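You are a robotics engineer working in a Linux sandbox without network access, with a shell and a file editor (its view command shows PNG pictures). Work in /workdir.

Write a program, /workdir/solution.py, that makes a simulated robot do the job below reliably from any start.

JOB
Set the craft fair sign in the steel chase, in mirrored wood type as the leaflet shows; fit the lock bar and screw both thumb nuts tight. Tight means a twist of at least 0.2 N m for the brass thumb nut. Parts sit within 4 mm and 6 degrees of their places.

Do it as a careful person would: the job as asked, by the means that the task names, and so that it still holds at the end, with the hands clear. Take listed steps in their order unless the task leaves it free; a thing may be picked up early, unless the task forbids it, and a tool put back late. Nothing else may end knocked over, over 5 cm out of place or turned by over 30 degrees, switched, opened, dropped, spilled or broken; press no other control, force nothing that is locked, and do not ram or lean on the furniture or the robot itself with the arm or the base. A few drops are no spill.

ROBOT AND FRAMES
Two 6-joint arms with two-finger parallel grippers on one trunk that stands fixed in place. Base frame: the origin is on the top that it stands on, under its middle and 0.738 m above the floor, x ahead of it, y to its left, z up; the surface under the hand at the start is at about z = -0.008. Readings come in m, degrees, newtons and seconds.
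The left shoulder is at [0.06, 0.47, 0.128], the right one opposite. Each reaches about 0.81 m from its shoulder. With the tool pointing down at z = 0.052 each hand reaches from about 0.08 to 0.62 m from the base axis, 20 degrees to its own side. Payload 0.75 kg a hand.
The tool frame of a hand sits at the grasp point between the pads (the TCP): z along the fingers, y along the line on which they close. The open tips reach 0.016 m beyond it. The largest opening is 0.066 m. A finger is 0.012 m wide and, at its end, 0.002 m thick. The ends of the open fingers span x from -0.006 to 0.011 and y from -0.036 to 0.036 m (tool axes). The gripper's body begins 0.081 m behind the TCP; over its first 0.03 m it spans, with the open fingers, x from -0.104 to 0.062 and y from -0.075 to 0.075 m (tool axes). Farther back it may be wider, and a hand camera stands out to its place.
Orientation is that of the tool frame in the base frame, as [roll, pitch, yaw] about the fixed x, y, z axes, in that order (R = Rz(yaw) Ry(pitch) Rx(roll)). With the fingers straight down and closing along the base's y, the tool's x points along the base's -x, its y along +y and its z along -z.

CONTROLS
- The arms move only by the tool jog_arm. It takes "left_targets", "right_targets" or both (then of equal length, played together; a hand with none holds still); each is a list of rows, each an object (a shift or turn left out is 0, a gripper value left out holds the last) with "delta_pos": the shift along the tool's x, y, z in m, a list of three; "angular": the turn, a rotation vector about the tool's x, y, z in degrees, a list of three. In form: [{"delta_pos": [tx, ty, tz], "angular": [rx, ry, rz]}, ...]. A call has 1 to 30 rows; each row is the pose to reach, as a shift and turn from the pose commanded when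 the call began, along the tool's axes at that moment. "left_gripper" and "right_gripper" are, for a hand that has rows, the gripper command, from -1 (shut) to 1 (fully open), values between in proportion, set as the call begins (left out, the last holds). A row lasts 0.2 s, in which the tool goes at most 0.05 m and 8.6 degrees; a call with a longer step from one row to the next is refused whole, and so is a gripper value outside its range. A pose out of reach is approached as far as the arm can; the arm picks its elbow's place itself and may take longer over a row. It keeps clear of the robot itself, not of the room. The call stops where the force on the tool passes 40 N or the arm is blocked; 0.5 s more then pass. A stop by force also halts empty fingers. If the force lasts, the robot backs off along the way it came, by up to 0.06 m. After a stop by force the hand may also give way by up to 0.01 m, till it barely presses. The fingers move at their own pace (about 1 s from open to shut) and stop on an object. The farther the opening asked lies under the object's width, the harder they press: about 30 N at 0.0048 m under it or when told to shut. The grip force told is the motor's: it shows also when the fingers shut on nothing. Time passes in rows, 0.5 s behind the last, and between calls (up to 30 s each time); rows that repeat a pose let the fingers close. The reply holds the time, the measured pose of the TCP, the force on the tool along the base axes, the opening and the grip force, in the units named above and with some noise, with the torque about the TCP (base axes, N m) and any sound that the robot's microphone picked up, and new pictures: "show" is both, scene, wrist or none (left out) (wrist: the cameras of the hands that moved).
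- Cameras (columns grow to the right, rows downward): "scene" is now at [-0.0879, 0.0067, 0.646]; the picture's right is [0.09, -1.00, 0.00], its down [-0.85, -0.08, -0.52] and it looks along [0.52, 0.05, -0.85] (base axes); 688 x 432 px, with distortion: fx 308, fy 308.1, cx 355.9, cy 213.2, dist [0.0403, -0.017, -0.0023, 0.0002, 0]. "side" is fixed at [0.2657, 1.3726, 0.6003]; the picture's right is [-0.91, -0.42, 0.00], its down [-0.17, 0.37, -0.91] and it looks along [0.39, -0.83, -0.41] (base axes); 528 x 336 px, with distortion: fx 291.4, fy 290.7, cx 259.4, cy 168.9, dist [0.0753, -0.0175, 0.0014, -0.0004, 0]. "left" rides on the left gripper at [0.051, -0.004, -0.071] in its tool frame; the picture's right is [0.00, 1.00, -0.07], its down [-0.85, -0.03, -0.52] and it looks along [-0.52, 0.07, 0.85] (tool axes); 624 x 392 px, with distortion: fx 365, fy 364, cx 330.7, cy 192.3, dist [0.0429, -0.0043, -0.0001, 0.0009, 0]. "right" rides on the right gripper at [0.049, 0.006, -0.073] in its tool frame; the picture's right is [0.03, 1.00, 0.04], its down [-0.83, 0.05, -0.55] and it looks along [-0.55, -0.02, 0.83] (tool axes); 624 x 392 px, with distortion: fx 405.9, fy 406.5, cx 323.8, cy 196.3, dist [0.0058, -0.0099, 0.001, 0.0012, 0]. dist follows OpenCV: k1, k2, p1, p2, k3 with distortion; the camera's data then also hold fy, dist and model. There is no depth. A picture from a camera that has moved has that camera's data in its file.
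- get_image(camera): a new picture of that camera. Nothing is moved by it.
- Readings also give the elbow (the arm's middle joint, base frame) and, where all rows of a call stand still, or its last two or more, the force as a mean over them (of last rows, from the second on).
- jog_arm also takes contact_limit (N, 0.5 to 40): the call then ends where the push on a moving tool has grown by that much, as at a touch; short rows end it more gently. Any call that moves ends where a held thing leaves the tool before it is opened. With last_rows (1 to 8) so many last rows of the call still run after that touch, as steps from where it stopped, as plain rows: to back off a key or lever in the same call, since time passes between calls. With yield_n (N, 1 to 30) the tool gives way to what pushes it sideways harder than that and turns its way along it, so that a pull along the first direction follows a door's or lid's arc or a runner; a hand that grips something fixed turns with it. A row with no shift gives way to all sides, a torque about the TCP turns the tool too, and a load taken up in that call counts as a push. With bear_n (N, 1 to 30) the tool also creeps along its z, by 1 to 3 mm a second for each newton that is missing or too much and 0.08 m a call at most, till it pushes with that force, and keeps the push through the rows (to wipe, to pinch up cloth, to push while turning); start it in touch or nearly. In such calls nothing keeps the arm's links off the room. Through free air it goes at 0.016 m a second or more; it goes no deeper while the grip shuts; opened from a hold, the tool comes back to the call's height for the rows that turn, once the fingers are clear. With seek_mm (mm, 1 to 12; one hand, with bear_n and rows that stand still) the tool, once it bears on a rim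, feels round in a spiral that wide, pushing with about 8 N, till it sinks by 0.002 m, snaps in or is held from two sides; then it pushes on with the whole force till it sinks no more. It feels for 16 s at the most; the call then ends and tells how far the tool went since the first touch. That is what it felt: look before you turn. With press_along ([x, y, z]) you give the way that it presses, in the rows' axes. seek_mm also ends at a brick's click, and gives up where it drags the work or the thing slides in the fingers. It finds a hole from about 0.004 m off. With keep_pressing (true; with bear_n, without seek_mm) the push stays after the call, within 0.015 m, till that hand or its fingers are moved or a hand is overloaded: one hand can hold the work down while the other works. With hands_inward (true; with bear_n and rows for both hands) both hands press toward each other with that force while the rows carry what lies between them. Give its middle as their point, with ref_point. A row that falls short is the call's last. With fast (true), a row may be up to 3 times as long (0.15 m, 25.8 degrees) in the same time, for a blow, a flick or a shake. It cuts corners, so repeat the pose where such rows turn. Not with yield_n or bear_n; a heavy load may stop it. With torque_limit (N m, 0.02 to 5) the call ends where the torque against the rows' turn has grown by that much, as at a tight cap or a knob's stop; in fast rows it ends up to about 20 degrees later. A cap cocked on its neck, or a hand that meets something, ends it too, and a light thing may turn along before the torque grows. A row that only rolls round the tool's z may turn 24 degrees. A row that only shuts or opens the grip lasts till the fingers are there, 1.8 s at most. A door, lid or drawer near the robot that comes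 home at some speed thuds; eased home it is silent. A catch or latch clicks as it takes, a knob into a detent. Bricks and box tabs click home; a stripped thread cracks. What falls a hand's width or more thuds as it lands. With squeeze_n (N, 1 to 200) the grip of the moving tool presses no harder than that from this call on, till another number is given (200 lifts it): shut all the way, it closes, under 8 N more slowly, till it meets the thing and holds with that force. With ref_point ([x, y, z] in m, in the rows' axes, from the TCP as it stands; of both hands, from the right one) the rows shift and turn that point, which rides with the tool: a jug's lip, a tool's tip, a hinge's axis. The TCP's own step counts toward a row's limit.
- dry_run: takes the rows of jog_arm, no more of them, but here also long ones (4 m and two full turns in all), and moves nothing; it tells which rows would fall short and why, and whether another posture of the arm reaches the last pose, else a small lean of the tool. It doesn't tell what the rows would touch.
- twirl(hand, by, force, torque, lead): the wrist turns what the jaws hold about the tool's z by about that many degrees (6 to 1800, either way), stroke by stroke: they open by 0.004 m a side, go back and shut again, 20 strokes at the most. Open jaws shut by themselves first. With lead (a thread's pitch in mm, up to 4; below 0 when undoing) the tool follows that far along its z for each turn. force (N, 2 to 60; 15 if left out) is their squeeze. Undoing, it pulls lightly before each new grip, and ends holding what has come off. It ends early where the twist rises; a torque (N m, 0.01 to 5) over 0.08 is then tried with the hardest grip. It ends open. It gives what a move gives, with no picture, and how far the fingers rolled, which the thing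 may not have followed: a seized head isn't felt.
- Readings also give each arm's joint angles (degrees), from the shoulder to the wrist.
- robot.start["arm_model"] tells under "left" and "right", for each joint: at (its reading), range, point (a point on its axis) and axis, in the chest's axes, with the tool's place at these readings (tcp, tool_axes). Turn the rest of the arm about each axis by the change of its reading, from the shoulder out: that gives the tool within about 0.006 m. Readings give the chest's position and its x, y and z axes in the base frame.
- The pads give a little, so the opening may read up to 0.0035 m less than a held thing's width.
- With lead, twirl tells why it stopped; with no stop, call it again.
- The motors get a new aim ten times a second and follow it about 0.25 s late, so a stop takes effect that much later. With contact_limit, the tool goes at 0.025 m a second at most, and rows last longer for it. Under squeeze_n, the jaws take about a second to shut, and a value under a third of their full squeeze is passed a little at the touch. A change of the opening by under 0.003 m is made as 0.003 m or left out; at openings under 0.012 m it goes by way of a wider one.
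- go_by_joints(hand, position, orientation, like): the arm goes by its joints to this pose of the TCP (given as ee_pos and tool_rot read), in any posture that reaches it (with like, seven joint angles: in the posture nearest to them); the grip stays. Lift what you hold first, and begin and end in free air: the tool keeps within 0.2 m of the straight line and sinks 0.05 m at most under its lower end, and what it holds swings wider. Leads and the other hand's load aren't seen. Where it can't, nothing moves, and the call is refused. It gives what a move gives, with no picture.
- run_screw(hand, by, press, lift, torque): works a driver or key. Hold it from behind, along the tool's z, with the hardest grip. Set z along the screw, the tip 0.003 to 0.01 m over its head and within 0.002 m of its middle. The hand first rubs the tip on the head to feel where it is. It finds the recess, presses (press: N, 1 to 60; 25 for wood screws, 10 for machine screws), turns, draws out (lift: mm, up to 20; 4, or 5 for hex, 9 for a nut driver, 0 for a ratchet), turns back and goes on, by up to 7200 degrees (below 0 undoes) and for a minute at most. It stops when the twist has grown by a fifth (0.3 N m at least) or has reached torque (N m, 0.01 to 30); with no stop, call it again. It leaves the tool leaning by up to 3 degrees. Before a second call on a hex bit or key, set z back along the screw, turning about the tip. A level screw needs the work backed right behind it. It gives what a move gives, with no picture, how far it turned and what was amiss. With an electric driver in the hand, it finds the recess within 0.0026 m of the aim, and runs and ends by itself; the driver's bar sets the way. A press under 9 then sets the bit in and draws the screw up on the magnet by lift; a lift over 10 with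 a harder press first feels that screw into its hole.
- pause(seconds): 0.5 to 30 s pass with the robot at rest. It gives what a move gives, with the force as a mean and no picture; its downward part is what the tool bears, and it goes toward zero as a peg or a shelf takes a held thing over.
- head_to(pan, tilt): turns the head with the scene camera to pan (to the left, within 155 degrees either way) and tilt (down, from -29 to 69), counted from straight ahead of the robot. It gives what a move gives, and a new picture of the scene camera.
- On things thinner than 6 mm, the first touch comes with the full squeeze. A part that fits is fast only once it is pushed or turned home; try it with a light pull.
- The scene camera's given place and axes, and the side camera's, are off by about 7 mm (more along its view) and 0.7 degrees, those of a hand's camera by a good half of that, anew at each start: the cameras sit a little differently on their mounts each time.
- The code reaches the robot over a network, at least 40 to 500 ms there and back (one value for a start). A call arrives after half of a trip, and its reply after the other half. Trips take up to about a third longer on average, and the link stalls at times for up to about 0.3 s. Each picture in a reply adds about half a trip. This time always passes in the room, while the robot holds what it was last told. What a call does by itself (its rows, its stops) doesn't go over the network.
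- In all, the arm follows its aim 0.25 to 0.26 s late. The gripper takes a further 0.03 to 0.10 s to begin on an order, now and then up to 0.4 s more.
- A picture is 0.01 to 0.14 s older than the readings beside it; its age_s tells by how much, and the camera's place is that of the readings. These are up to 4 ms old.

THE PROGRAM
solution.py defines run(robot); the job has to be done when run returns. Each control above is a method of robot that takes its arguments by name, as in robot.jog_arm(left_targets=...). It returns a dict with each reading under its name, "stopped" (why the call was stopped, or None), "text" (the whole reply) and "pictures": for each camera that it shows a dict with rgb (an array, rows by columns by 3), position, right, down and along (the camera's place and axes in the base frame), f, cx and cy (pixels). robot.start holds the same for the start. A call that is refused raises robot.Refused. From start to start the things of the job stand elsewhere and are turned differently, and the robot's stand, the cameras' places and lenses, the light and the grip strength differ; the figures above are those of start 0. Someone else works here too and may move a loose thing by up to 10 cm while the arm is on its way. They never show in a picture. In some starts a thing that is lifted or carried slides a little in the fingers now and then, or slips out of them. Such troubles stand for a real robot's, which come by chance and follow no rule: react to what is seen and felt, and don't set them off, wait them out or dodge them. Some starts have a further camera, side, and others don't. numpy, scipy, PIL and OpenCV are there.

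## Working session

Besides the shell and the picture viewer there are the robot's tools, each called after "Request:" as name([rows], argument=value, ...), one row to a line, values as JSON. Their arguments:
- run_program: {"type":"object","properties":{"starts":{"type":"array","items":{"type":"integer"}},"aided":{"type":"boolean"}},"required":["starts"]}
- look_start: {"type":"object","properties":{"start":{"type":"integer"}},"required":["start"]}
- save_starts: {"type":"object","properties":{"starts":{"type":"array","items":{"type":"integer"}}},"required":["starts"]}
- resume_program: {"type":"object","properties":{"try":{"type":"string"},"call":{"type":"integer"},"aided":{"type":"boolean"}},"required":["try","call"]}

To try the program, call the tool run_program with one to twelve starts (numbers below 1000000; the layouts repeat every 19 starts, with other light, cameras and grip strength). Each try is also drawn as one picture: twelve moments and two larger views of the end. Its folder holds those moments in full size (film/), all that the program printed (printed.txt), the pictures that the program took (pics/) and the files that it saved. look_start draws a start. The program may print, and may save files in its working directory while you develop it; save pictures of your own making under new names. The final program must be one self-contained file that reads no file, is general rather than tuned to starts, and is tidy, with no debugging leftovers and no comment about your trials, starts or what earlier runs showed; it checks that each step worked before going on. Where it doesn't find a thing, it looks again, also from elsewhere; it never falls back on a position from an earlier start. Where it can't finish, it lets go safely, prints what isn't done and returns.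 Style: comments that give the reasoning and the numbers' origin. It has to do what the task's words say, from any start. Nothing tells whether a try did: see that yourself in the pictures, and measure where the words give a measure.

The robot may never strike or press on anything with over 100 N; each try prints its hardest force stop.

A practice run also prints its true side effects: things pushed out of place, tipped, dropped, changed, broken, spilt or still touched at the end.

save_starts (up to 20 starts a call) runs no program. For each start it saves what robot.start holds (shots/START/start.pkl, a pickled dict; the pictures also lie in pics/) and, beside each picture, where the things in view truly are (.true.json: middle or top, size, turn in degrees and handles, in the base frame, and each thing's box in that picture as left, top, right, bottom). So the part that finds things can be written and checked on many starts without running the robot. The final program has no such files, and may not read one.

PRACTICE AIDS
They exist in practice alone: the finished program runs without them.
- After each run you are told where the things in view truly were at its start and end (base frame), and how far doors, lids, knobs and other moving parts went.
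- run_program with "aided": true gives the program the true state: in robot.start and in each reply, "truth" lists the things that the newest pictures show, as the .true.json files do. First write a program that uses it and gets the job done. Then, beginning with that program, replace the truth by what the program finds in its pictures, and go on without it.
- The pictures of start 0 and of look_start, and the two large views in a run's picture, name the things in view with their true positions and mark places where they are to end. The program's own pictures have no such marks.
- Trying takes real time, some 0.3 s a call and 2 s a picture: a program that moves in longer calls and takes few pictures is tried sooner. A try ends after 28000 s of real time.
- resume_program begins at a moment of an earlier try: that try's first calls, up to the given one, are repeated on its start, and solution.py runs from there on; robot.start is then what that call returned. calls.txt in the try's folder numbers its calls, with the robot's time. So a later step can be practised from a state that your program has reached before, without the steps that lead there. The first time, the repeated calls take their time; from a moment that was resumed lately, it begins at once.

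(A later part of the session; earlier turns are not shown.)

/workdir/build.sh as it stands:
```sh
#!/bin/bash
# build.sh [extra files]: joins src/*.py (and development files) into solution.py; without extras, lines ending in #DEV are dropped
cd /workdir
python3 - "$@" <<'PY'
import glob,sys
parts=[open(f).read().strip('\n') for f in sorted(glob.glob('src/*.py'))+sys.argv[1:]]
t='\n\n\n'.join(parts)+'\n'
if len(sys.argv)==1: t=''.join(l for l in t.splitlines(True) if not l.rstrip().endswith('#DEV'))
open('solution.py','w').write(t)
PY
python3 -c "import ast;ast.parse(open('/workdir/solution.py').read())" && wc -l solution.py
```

```bash
cd /workdir && cat src/55_find.py
```

```text
# ------------------------------------------------------------------------------------------------
# Finding the parts
# ------------------------------------------------------------------------------------------------

# The bench as a map of 2 mm cells: the board and a margin as wide as a part may be moved.
CELL = 2
BENCH = np.stack(np.meshgrid(*(np.arange(-half - 130, half + 130, CELL) for half in BOARD), [0.0], indexing="ij"),
                 axis=-1)[:, :, 0]
ON_BOARD = (abs(BENCH[..., :2]) < BLUE_FACE).all(axis=2)


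def from_above(view, image, height):
    """An image as a map of the bench at a height, and where it is seen at under 55 degrees."""
    cells = BENCH + height * Z
    pixels = view.project(cells)
    return pick(image, pixels), (pick(view.free, pixels) > 0) & (unit(view.eye - cells)[..., 2] > 0.57)


def colour_map(views, height, test):
    """The cells of which most views show a tint (green and blue over red) that passes the test."""
    votes = np.zeros(BENCH.shape[:2])
    for view in views:
        tint, seen = from_above(view, view.tint, height)
        votes += seen * np.where(test(tint[..., 0], tint[..., 1]), 1, -0.9)
    return votes > 0


def patches(cells):
    """The connected patches of a map, each as its cells' places, the largest first."""
    count, labels = cv2.connectedComponents(cv2.morphologyEx(cells.astype(np.uint8), cv2.MORPH_OPEN, disc(3)))
    return sorted((BENCH[labels == label] for label in range(1, count)), key=len, reverse=True)


def long_pose(patch):
    """The middle of a long patch with y along it, to the left, and its length."""
    corners = cv2.boxPoints(cv2.minAreaRect(patch[:, :2].astype(np.float32)))
    along = max(corners[1] - corners[0], corners[2] - corners[1], key=norm)
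    along = along * np.copysign(1, along[1])
    return shift(*corners.mean(axis=0), 0) @ turn(Z, np.arctan2(-along[0], along[1]) / DEGREE), norm(along)


def ground(point):
    return 0 if (abs(point[:2]) < BOARD).all() else TABLE


def find_chase(views):
    """The chase. With type in it, only its rail and end blocks show as steel, 14 mm off its middle."""
    steel = colour_map(views, 13, lambda green, blue: (blue > -0.22) & (blue < BLUE) & (abs(green) < 0.15))
    found = []
    for narrowest in (11, 5):
        for patch in patches(cv2.morphologyEx((steel & ON_BOARD).astype(np.uint8), cv2.MORPH_OPEN, disc(narrowest)))[:1]:
            pose, length = long_pose(patch)
            scale = np.clip(length / (2 * CHASE_HALF[1]), 0.95, 1.07)
            for way, aside in itertools.product((0, 180), (0, -14)):
                guess = Part(CHASE, pose @ turn(Z, way) @ shift(aside, 0, 0), scale)
                found.append(fit(guess, views, RESIZED, (10, 7, 4, 2, 1, 1)))
    return best(part for part in found if part.support > 0.4)


def find_bar(views, scale):
    """The bar, flat or on its edge. It is the reddest wood, but glare can pale a stretch of it."""
    on_edge = shift(-scale * BAR_TOP / 2, 0, scale * BAR_HALF[0]) @ turn(Y, 90)
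    found = []
    for limit in (-0.42, -0.35, -0.28):
        red = colour_map(views, 7, lambda green, blue: (green < limit) & (blue < limit))
        for patch in patches(cv2.morphologyEx(red.astype(np.uint8), cv2.MORPH_CLOSE, np.ones((1, 21)))):
            pose, length = long_pose(patch)
            if not 250 < length < 450 or len(patch) * CELL**2 > 45 * length:
                continue
            # The first fit is to the redness alone, where shadows make no edges.
            tinted = [view.showing(400 * np.clip(view.tint[..., [0, 0, 0]] - limit, -0.1, 0.1)) for view in views]
            # One end of the patch or the other is an end of the bar.
            places = [pose @ shift(0, end * (length / 2 - scale * BAR_HALF[1]), ground(pose[:3, 3])) for end in (1, -1)]
            # A bar that has tipped off the board has its top turned away from it.
            away = turn(Z, 180 * (pose[:3, 0] @ pose[:3, 3] < 0))
            for lie, freedom in ((np.eye(4), LYING), (away @ on_edge, ON_SIDE)):
                rough = [fit(Part(BAR, place @ lie, scale), tinted, freedom, (9, 6, 4, 2)) for place in places]
                found += [fit(part, views, freedom, (2, 1, 1)) for part in rough]
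        if found and best(found).support > 0.6:
            break
    return best(part for part in found if part.support > 0.3)


def brass_spots(view):
    """Brass has less blue to its green than any wood; how much less depends on the camera."""
    tint, seen = from_above(view, view.tint, NUT_TOP)
    spots = []
    for limit in (-1.5, -1.2, -0.9, -0.7, -0.5):
        for patch in patches(seen & (tint[..., 1] - tint[..., 0] < limit) & (tint[..., 0] > -0.5)):
            spot = patch.mean(axis=0)
            if 200 < len(patch) * CELL**2 < 1000 and norm(patch - spot, axis=1).max() < 23:
                spots += [spot] * all(norm(spot - other) > 3 for other in spots)
    return [spot + NUT_TOP * Z for spot in spots]


def nuts_in(view, scale):
    """The nuts that a picture may show: on either end or on the rim, on the bench or on the chase."""
    lies = [(np.eye(4), LYING), (turn(X, 180), LYING), *((turn(Z, yaw) @ turn(Y, 90), ON_SIDE) for yaw in range(0, 360, 30))]
    found = []
    for spot, height, (lie, freedom) in itertools.product(brass_spots(view), (0, 18, 28), lies):
        nut = Part(NUT, lie, scale)
        knurl = nut.point((BOSS_TOP + NUT_TOP) / 2 * Z)
        place = view.hit(view.project(spot), ground(spot) + height + knurl[2] - nut.body()[:, 2].min())
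        found.append((fit(replace(nut, pose=moved(lie, place - knurl)), [view], freedom), LOOSE if height else freedom))
    return [(nut, freedom) for nut, freedom in found if nut.support > 0.5]


def find_nuts(views, scale):
    """The nuts that all pictures of their spots bear out."""
    merits = {}
    for nut, freedom in itertools.chain(*(nuts_in(view, scale) for view in views)):
        showing = nut.showing(views)
        nut = fit(nut, showing, freedom)
        # An upright nut's outline is the plainest, so it has to fit better. Most likely it is on the bench.
        merit = nut.support - 0.1 * (nut.lean < 20)
        if merit > (0.52 if len(showing) > 1 else 0.65):
            merits[nut] = merit + 0.08 * (freedom != LOOSE)
    return distinct(merits, 20, merits.get)


class GlyphBank:
    """Small pictures of each sign at each turn and slant, as seen along the line of sight."""

    SIZE, STEP, SLIDE = 30, 1.5, 6

    def __init__(self):
        slants = [(0, 0), *((30, a) for a in range(0, 180, 45)), *((48, a) for a in range(0, 180, 30))]
        fine = self._plane(3 * self.SIZE, self.STEP / 3)
        self.entries, faces, prints = [], [], []
        for shape, (slant, way) in itertools.product(BLOCKS.values(), slants):
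            for yaw in range(0, 360 // len(shape.ways), 15):
                axes = (turn(Z, way) @ turn(X, slant) @ turn(Z, yaw - way))[:3, :3]
                points = fine @ np.linalg.inv(axes[:2, :2]).T
                self.entries.append((shape, axes))
                faces.append(self._shrunk((abs(points) < shape.high[:2]).all(axis=2)) > 0.7)
                prints.append(-self._shrunk(shape.inked(points)))
        self.faces = np.array(faces, np.float32)
        self.areas = self.faces.sum(axis=1)
        prints = self.faces * (prints - ((self.faces * prints).sum(axis=1) / self.areas)[:, None])
        self.prints = unit(prints).astype(np.float32)

    @staticmethod
    def _plane(count, step):
        return np.stack(np.meshgrid(*2 * [step * (np.arange(count) - (count - 1) / 2)]), axis=-1)

    @staticmethod
    def _shrunk(image):
        return cv2.GaussianBlur(image.astype(np.float32), (0, 0), 1.6)[1::3, 1::3].ravel()

    def guesses(self, view, spot, scale):
        """The blocks whose sign best correlates with the picture round a spot."""
        toward = unit(view.eye - spot)
        right = unit(np.cross(toward, view.camera[:3, 1]))
        sight = np.c_[right, np.cross(toward, right), toward]
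        plane = spot + self._plane(3 * (self.SIZE + 2 * self.SLIDE), scale * self.STEP / 3) @ sight[:, :2].T
        # In green the red flower is as dark as the ink.
        patch = cv2.blur(pick(view.rgb, view.project(plane))[..., 1], (3, 3))[1::3, 1::3]
        windows = np.lib.stride_tricks.sliding_window_view(patch - patch.mean(), (self.SIZE, self.SIZE))
        windows = windows.reshape(-1, self.SIZE**2)
        spread = windows**2 @ self.faces.T - (windows @ self.faces.T) ** 2 / self.areas
        match = windows @ self.prints.T / np.sqrt(np.maximum(spread, 0) + 25 * self.areas)
        slides = self._plane(2 * self.SLIDE + 1, scale * self.STEP).reshape(-1, 2) @ sight[:, :2].T
        peaks = match.max(axis=0)
        tried = []
        for index in np.argsort(-peaks)[:40]:
            shape, axes = self.entries[index]
            if peaks[index] < max(0.6, peaks.max() - 0.12) or shape in tried:
                continue
            tried.append(shape)
            face = spot + slides[match[:, index].argmax()]
            # Most blocks lie level; if not, a slant toward the camera and one away from it look alike.
            up, mirror = unit(np.cross(Z, np.cross(sight @ axes[:, 1], toward))), np.diag([1, 1, -1])
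            level = frame(np.c_[np.cross(up, Z), up, Z], view.hit(view.project(face), ground(face) + scale * 21))
            for pose, freedom in ((level, UPRIGHT), (frame(sight @ axes, face), LOOSE),
                                  (frame(sight @ mirror @ axes @ mirror, face), LOOSE)):
                # The flower repeats every 60 degrees, but its block does not.
                for yaw in (0, 60, 120) if shape.sign == "*" else (0,):
                    guess = Part(shape, pose @ shift(0, 0, -scale * 21) @ turn(Z, yaw), scale)
                    yield fit(guess, [view], freedom, (5, 3, 2))


@functools.cache
def glyph_bank():
    return GlyphBank()


def likeness(block, view):
    """The correlation of the picture with the ink and the wood that the block would show."""
    shape = block.shape
    eye = carry(inverse(block.pose), view.eye) / block.scale - BLOCK_TOP * Z
    if unit(eye)[2] < 0.35:
        return 0
    face = lattice(shape.high * (-1, -1, 1) + (1, 1, 0), shape.high - (1, 1, 0), 1.2)
    wall = eye / eye[2] * (BLOCK_TOP - BLOCK_WOOD)
    ink = np.mean([np.max([shape.inked(face + near + k * wall) for k in (0, 0.5, 1)], axis=0)
                   for near in 0.6 * np.array([X, Y, -X, -Y])], axis=0)
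    shown = view.shows(block.point(face))
    if shown.mean() < 0.7:
        return 0
    red, green, blue = view.at(view.rgb, block.point(face[shown])).T
    wood = ink[shown] < 0.5
    # The wood is warm in colour and some three times as bright as the ink.
    if wood.all() or not wood.any() or blue[wood].mean() > 0.85 * red[wood].mean():
        return 0
    if green[wood].mean() < 1.35 * green[~wood].mean():
        return 0
    # Shade on the wood and gloss on the ink are cut off.
    green = np.log(np.clip(green, np.median(green[~wood]), np.median(green[wood])) + 5)
    return -np.cov(ink[shown], green)[0, 1] / np.sqrt(ink[shown].var() * (green.var() + 0.002))


def levelled(part, view):
    """The part refitted as lying level, if it nearly does so on the table, the board or the chase.

    The bar may do so on its edge; a picture then tells little of its height.
    """
    on_edge = part.shape is BAR and part.lean > 45
    up = part.pose[:3, 0] * np.sign(part.pose[2, 0]) if on_edge else part.pose[:3, 2]
    rise = np.ptp(part.body() @ up)
    top = part.middle + up * rise / 2 if on_edge else part.face
    height = ground(top) if on_edge else min(TABLE, 0, part.scale * PLATE_TOP, key=lambda z: abs(z + rise - top[2]))
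    off = 0 if on_edge else abs(height + rise - top[2])
    if angle(up, Z) > 12 or off > 6:
        return part
    pose = shift(*view.hit(view.project(top), height + rise)) @ aligned(np.eye(4), up, Z) @ shift(*-top) @ part.pose
    level = fit(replace(part, pose=pose), [view], ON_SIDE if on_edge else LYING, (2, 1, 0.7))
    # Nothing here is thin enough to prop a part up by a mm or two, so that much is the fit's error.
    nearly = angle(up, Z) < 5 and off < 3
    return level if level.support > part.support - (0.25 if nearly else 0.06) else part


def block_at(view, spot, scale):
    """The block whose sign the picture shows round a spot, if any."""
    found = [fit(guess, [view], LOOSE, (2, 1, 0.7)) for guess in glyph_bank().guesses(view, spot, scale)]
    scores = [likeness(block, view) for block in found]
    # Any dark strip looks somewhat like an I, so that letter has to match better.
    ranks = {block: score + block.support - block.lean / 1000 for block, score in zip(found, scores)
             if min(score - 0.84, block.support - 0.58) > 0.08 * (block.shape.sign == "I")}
    return max(ranks, key=ranks.get, default=None)


def seen_again(part, view):
    """The part measured anew in a close picture; None if it isn't within about a centimetre."""
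    legible, found = part.legible(view), []
    for offset in (0 * X, *np.vstack([4 * np.eye(3), -4 * np.eye(3), 8 * np.eye(3), -8 * np.eye(3)])):
        guess = replace(part, pose=part.pose @ shift(*offset))
        guess = fit(fit(guess, [view], STEADY, (4, 3)), [view], LOOSE if legible else STEADY, (2, 1.5, 1, 0.7))
        # In the hand's shadow a sign matches less well, which a good outline makes up for.
        if guess.support > 0.6 and (not legible or likeness(guess, view) + guess.support > 1.25):
            found.append(guess)
            if guess.support > 0.78:
                break
    return best(found)


def seen_in_line(block, view):
    """A block measured anew as standing on the chase's plate, if it does."""
    pose = aligned(block.pose, block.pose[:3, 2], Z)
    pose[2, 3] = block.scale * PLATE_TOP
    found = best(fit(replace(block, pose=pose @ shift(along, 0, 0), packed=True), [view]) for along in (0, 3, -3))
    return found if found.support > 0.65 and likeness(found, view) > 0.85 else None


def seen_on_stud(nut, top, view):
    """A nut measured anew as sitting on a stud, if it does. That tells its height far better."""
    guesses = (replace(nut, pose=shift(*top) @ shift(0, 0, -depth)) for depth in (4, 8, 11))
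    found = best(fit(guess, [view], ON_STUD) for guess in guesses)
    return found if found.support > 0.55 else None


def blocks_in(view, scale):
    """The blocks whose sign a picture shows.

    They are sought where there is much ink: strokes up to 12 mm wide that lack the warm colour of
    what is on both sides of them, or a spot that is redder than all round it.
    """
    warmth = np.maximum(cv2.blur(view.rgb[..., 0] - view.rgb[..., 2], (2, 2)), 0)
    around = cv2.morphologyEx(warmth, cv2.MORPH_CLOSE, disc(2 * round(6 * view.focal[0] / view.eye[2]) + 3))
    strokes = (around > 15) & (warmth < 0.35 * around) & (view.tint[..., 1] < BLUE + 0.1)
    layers, seen = from_above(view, np.dstack([strokes, view.tint]), 16)
    red = (cv2.morphologyEx(layers[..., 1], cv2.MORPH_BLACKHAT, disc(17)) > 0.3) & (layers[..., 1] < -0.5)
    ink = cv2.GaussianBlur((layers[..., 0] + 0.5 * red) * seen, (0, 0), 4.5)
    peaks = (ink == cv2.dilate(ink, disc(11))) & (ink > 0.055)
    found = [block_at(view, spot + 16 * Z, scale) for spot in BENCH[peaks & seen]]
    return [levelled(block, view) for block in distinct(filter(None, found), 10)]


def readings(block, views):
    """The block's likeness in each view that has its whole sign in plain sight."""
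    return [likeness(block, view) for view in views
            if block.legible(view) and view.shows(block.point(block.shape.rim + BLOCK_WOOD * Z)).mean() > 0.9]


def find_blocks(views, scale):
    """The blocks that one picture shows and the others bear out."""
    merits = {}
    for block in itertools.chain(*(blocks_in(view, scale) for view in views)):
        showing = block.showing(views)
        block = fit(block, showing, LOOSE if block.lean > 1 else LYING)
        merit = sum(score - 0.35 for score in readings(block, showing))
        if merit > 0.45 and block.support > 0.5 and -4 < block.body()[:, 2].min() - TABLE < 50:
            merits[block] = merit + 0.2 * (block.lean < 1)
    return distinct(merits, 14, merits.get)


def oblongs(views, size):
    """The level poses at which the bench best shows the rim of a box's top, with how well it does."""
    ground_map = np.where((abs(BENCH[..., :2]) < BOARD).all(axis=2, keepdims=True), 0, TABLE)
    slopes, count = 0, 0.5
    for view in views:
        # In the mean of the views only those edges stay sharp that are truly at this height.
        light, seen = from_above(view, np.log(cv2.GaussianBlur(view.rgb, (0, 0), 1.2) + 10), ground_map + size[2])
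        seen = cv2.erode(seen.astype(np.uint8), disc(3))[..., None]
        slopes, count = slopes + seen * np.array(np.gradient(light, axis=(0, 1))), count + seen
    slopes = (slopes / count).astype(np.float32)
    yaws, scores = range(0, 180, 12), []
    for yaw in yaws:
        axes, sides = turn(Z, yaw)[:2, :2], []
        cells = lattice((-24, -24), (24, 24), CELL).reshape(25, 25, 2) @ axes
        for across, along in ((0, 1), (1, 0)):
            step, drift = (norm(np.tensordot(axes[:, k], slopes, 1), axis=2) for k in (across, along))
            edge = np.clip((step - drift) / 0.1, 0, 1).astype(np.float32)
            for side in (0.5, -0.5):
                line = np.maximum(CELL - abs(cells[..., across] - side * size[across]), 0)
                line *= abs(cells[..., along]) < size[along] / 2 - CELL
                sides.append(cv2.filter2D(edge, -1, line / line.sum()))
        scores.append(np.prod(np.add(sides, 0.15), axis=0))
    score = np.max(scores, axis=0)
    peaks = (score == cv2.dilate(score, disc(9))) & (score > 0.08)
    return [(value, shift(*spot[:2], ground(spot)) @ turn(Z, yaws[index]))
            for value, spot, index in zip(score[peaks], BENCH[peaks], np.argmax(scores, axis=0)[peaks])]


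def inkiness(block, views):
    """Over 0 if the views show ink where the block has its sign, under 0 if they show bare wood."""
    face = block.point(lattice(block.shape.high * (-0.7, -0.7, 1.05), block.shape.high * (0.7, 0.7, 1.05), 2))
    votes = []
    for view in views:
        wood = view.at(view.rgb, block.middle * (1, 1, 0) + block.body()[:, 2].max() * Z)[0]
        colours = view.at(view.rgb, face) + 4
        # Shade darkens the wood but keeps it warm; black ink is grey, and red ink has little green.
        ink = (colours[:, 1] < 0.4 * wood[1]) & ((colours[:, 2] > 0.7 * colours[:, 0]) | (colours[:, 1] < 0.4 * colours[:, 0]))
        votes.append(max(0, unit(view.eye - block.face) @ block.pose[:3, 2]) * (ink.mean() - 0.2))
    return sum(votes)


def find_unread(views, shape, scale, vacant):
    """A block that lies on a side, an end or its face, on one of the spots that vacant allows."""
    found = []
    for lie, freedom in ((turn(Y, 90), ON_SIDE), (turn(X, 90), ON_END), (turn(X, 180), LYING)):
        size = scale * abs(lie[:3, :3]) @ (shape.high - shape.low)
        size[2] = scale * abs(lie[2, :3]) @ (shape.width, BLOCK_LENGTH, BLOCK_TOP)
        poses = [pose for _, pose in sorted(oblongs(views, size), key=lambda peak: -peak[0]) if vacant(pose[:3, 3])]
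        for pose in poses[:4]:
            wood_middle = pose @ shift(0, 0, size[2] - scale * abs(lie[2, :3]) @ (shape.high - shape.low) / 2)
            for way in (0, 180):
                block = Part(shape, wood_middle @ turn(Z, way) @ lie @ shift(0, 0, -scale * BLOCK_WOOD / 2), scale, unread=True)
                showing = block.showing(views)
                if len(showing) > 1:
                    block = fit(block, showing, freedom)
                    if block.support > 0.45: note('  unread', block.middle.round(), block.pose[:3, 2], block.support, inkiness(block, showing), len(showing))  #DEV
                    found += [(block.support + 0.05 * np.tanh(3 * inkiness(block, showing)), block)] * int(block.support > 0.55)
    return max(found, key=lambda entry: entry[0], default=(0, None))[1]
```

```bash
cd /workdir; ./build.sh dev/rec.py
```

```text
2601 solution.py
```

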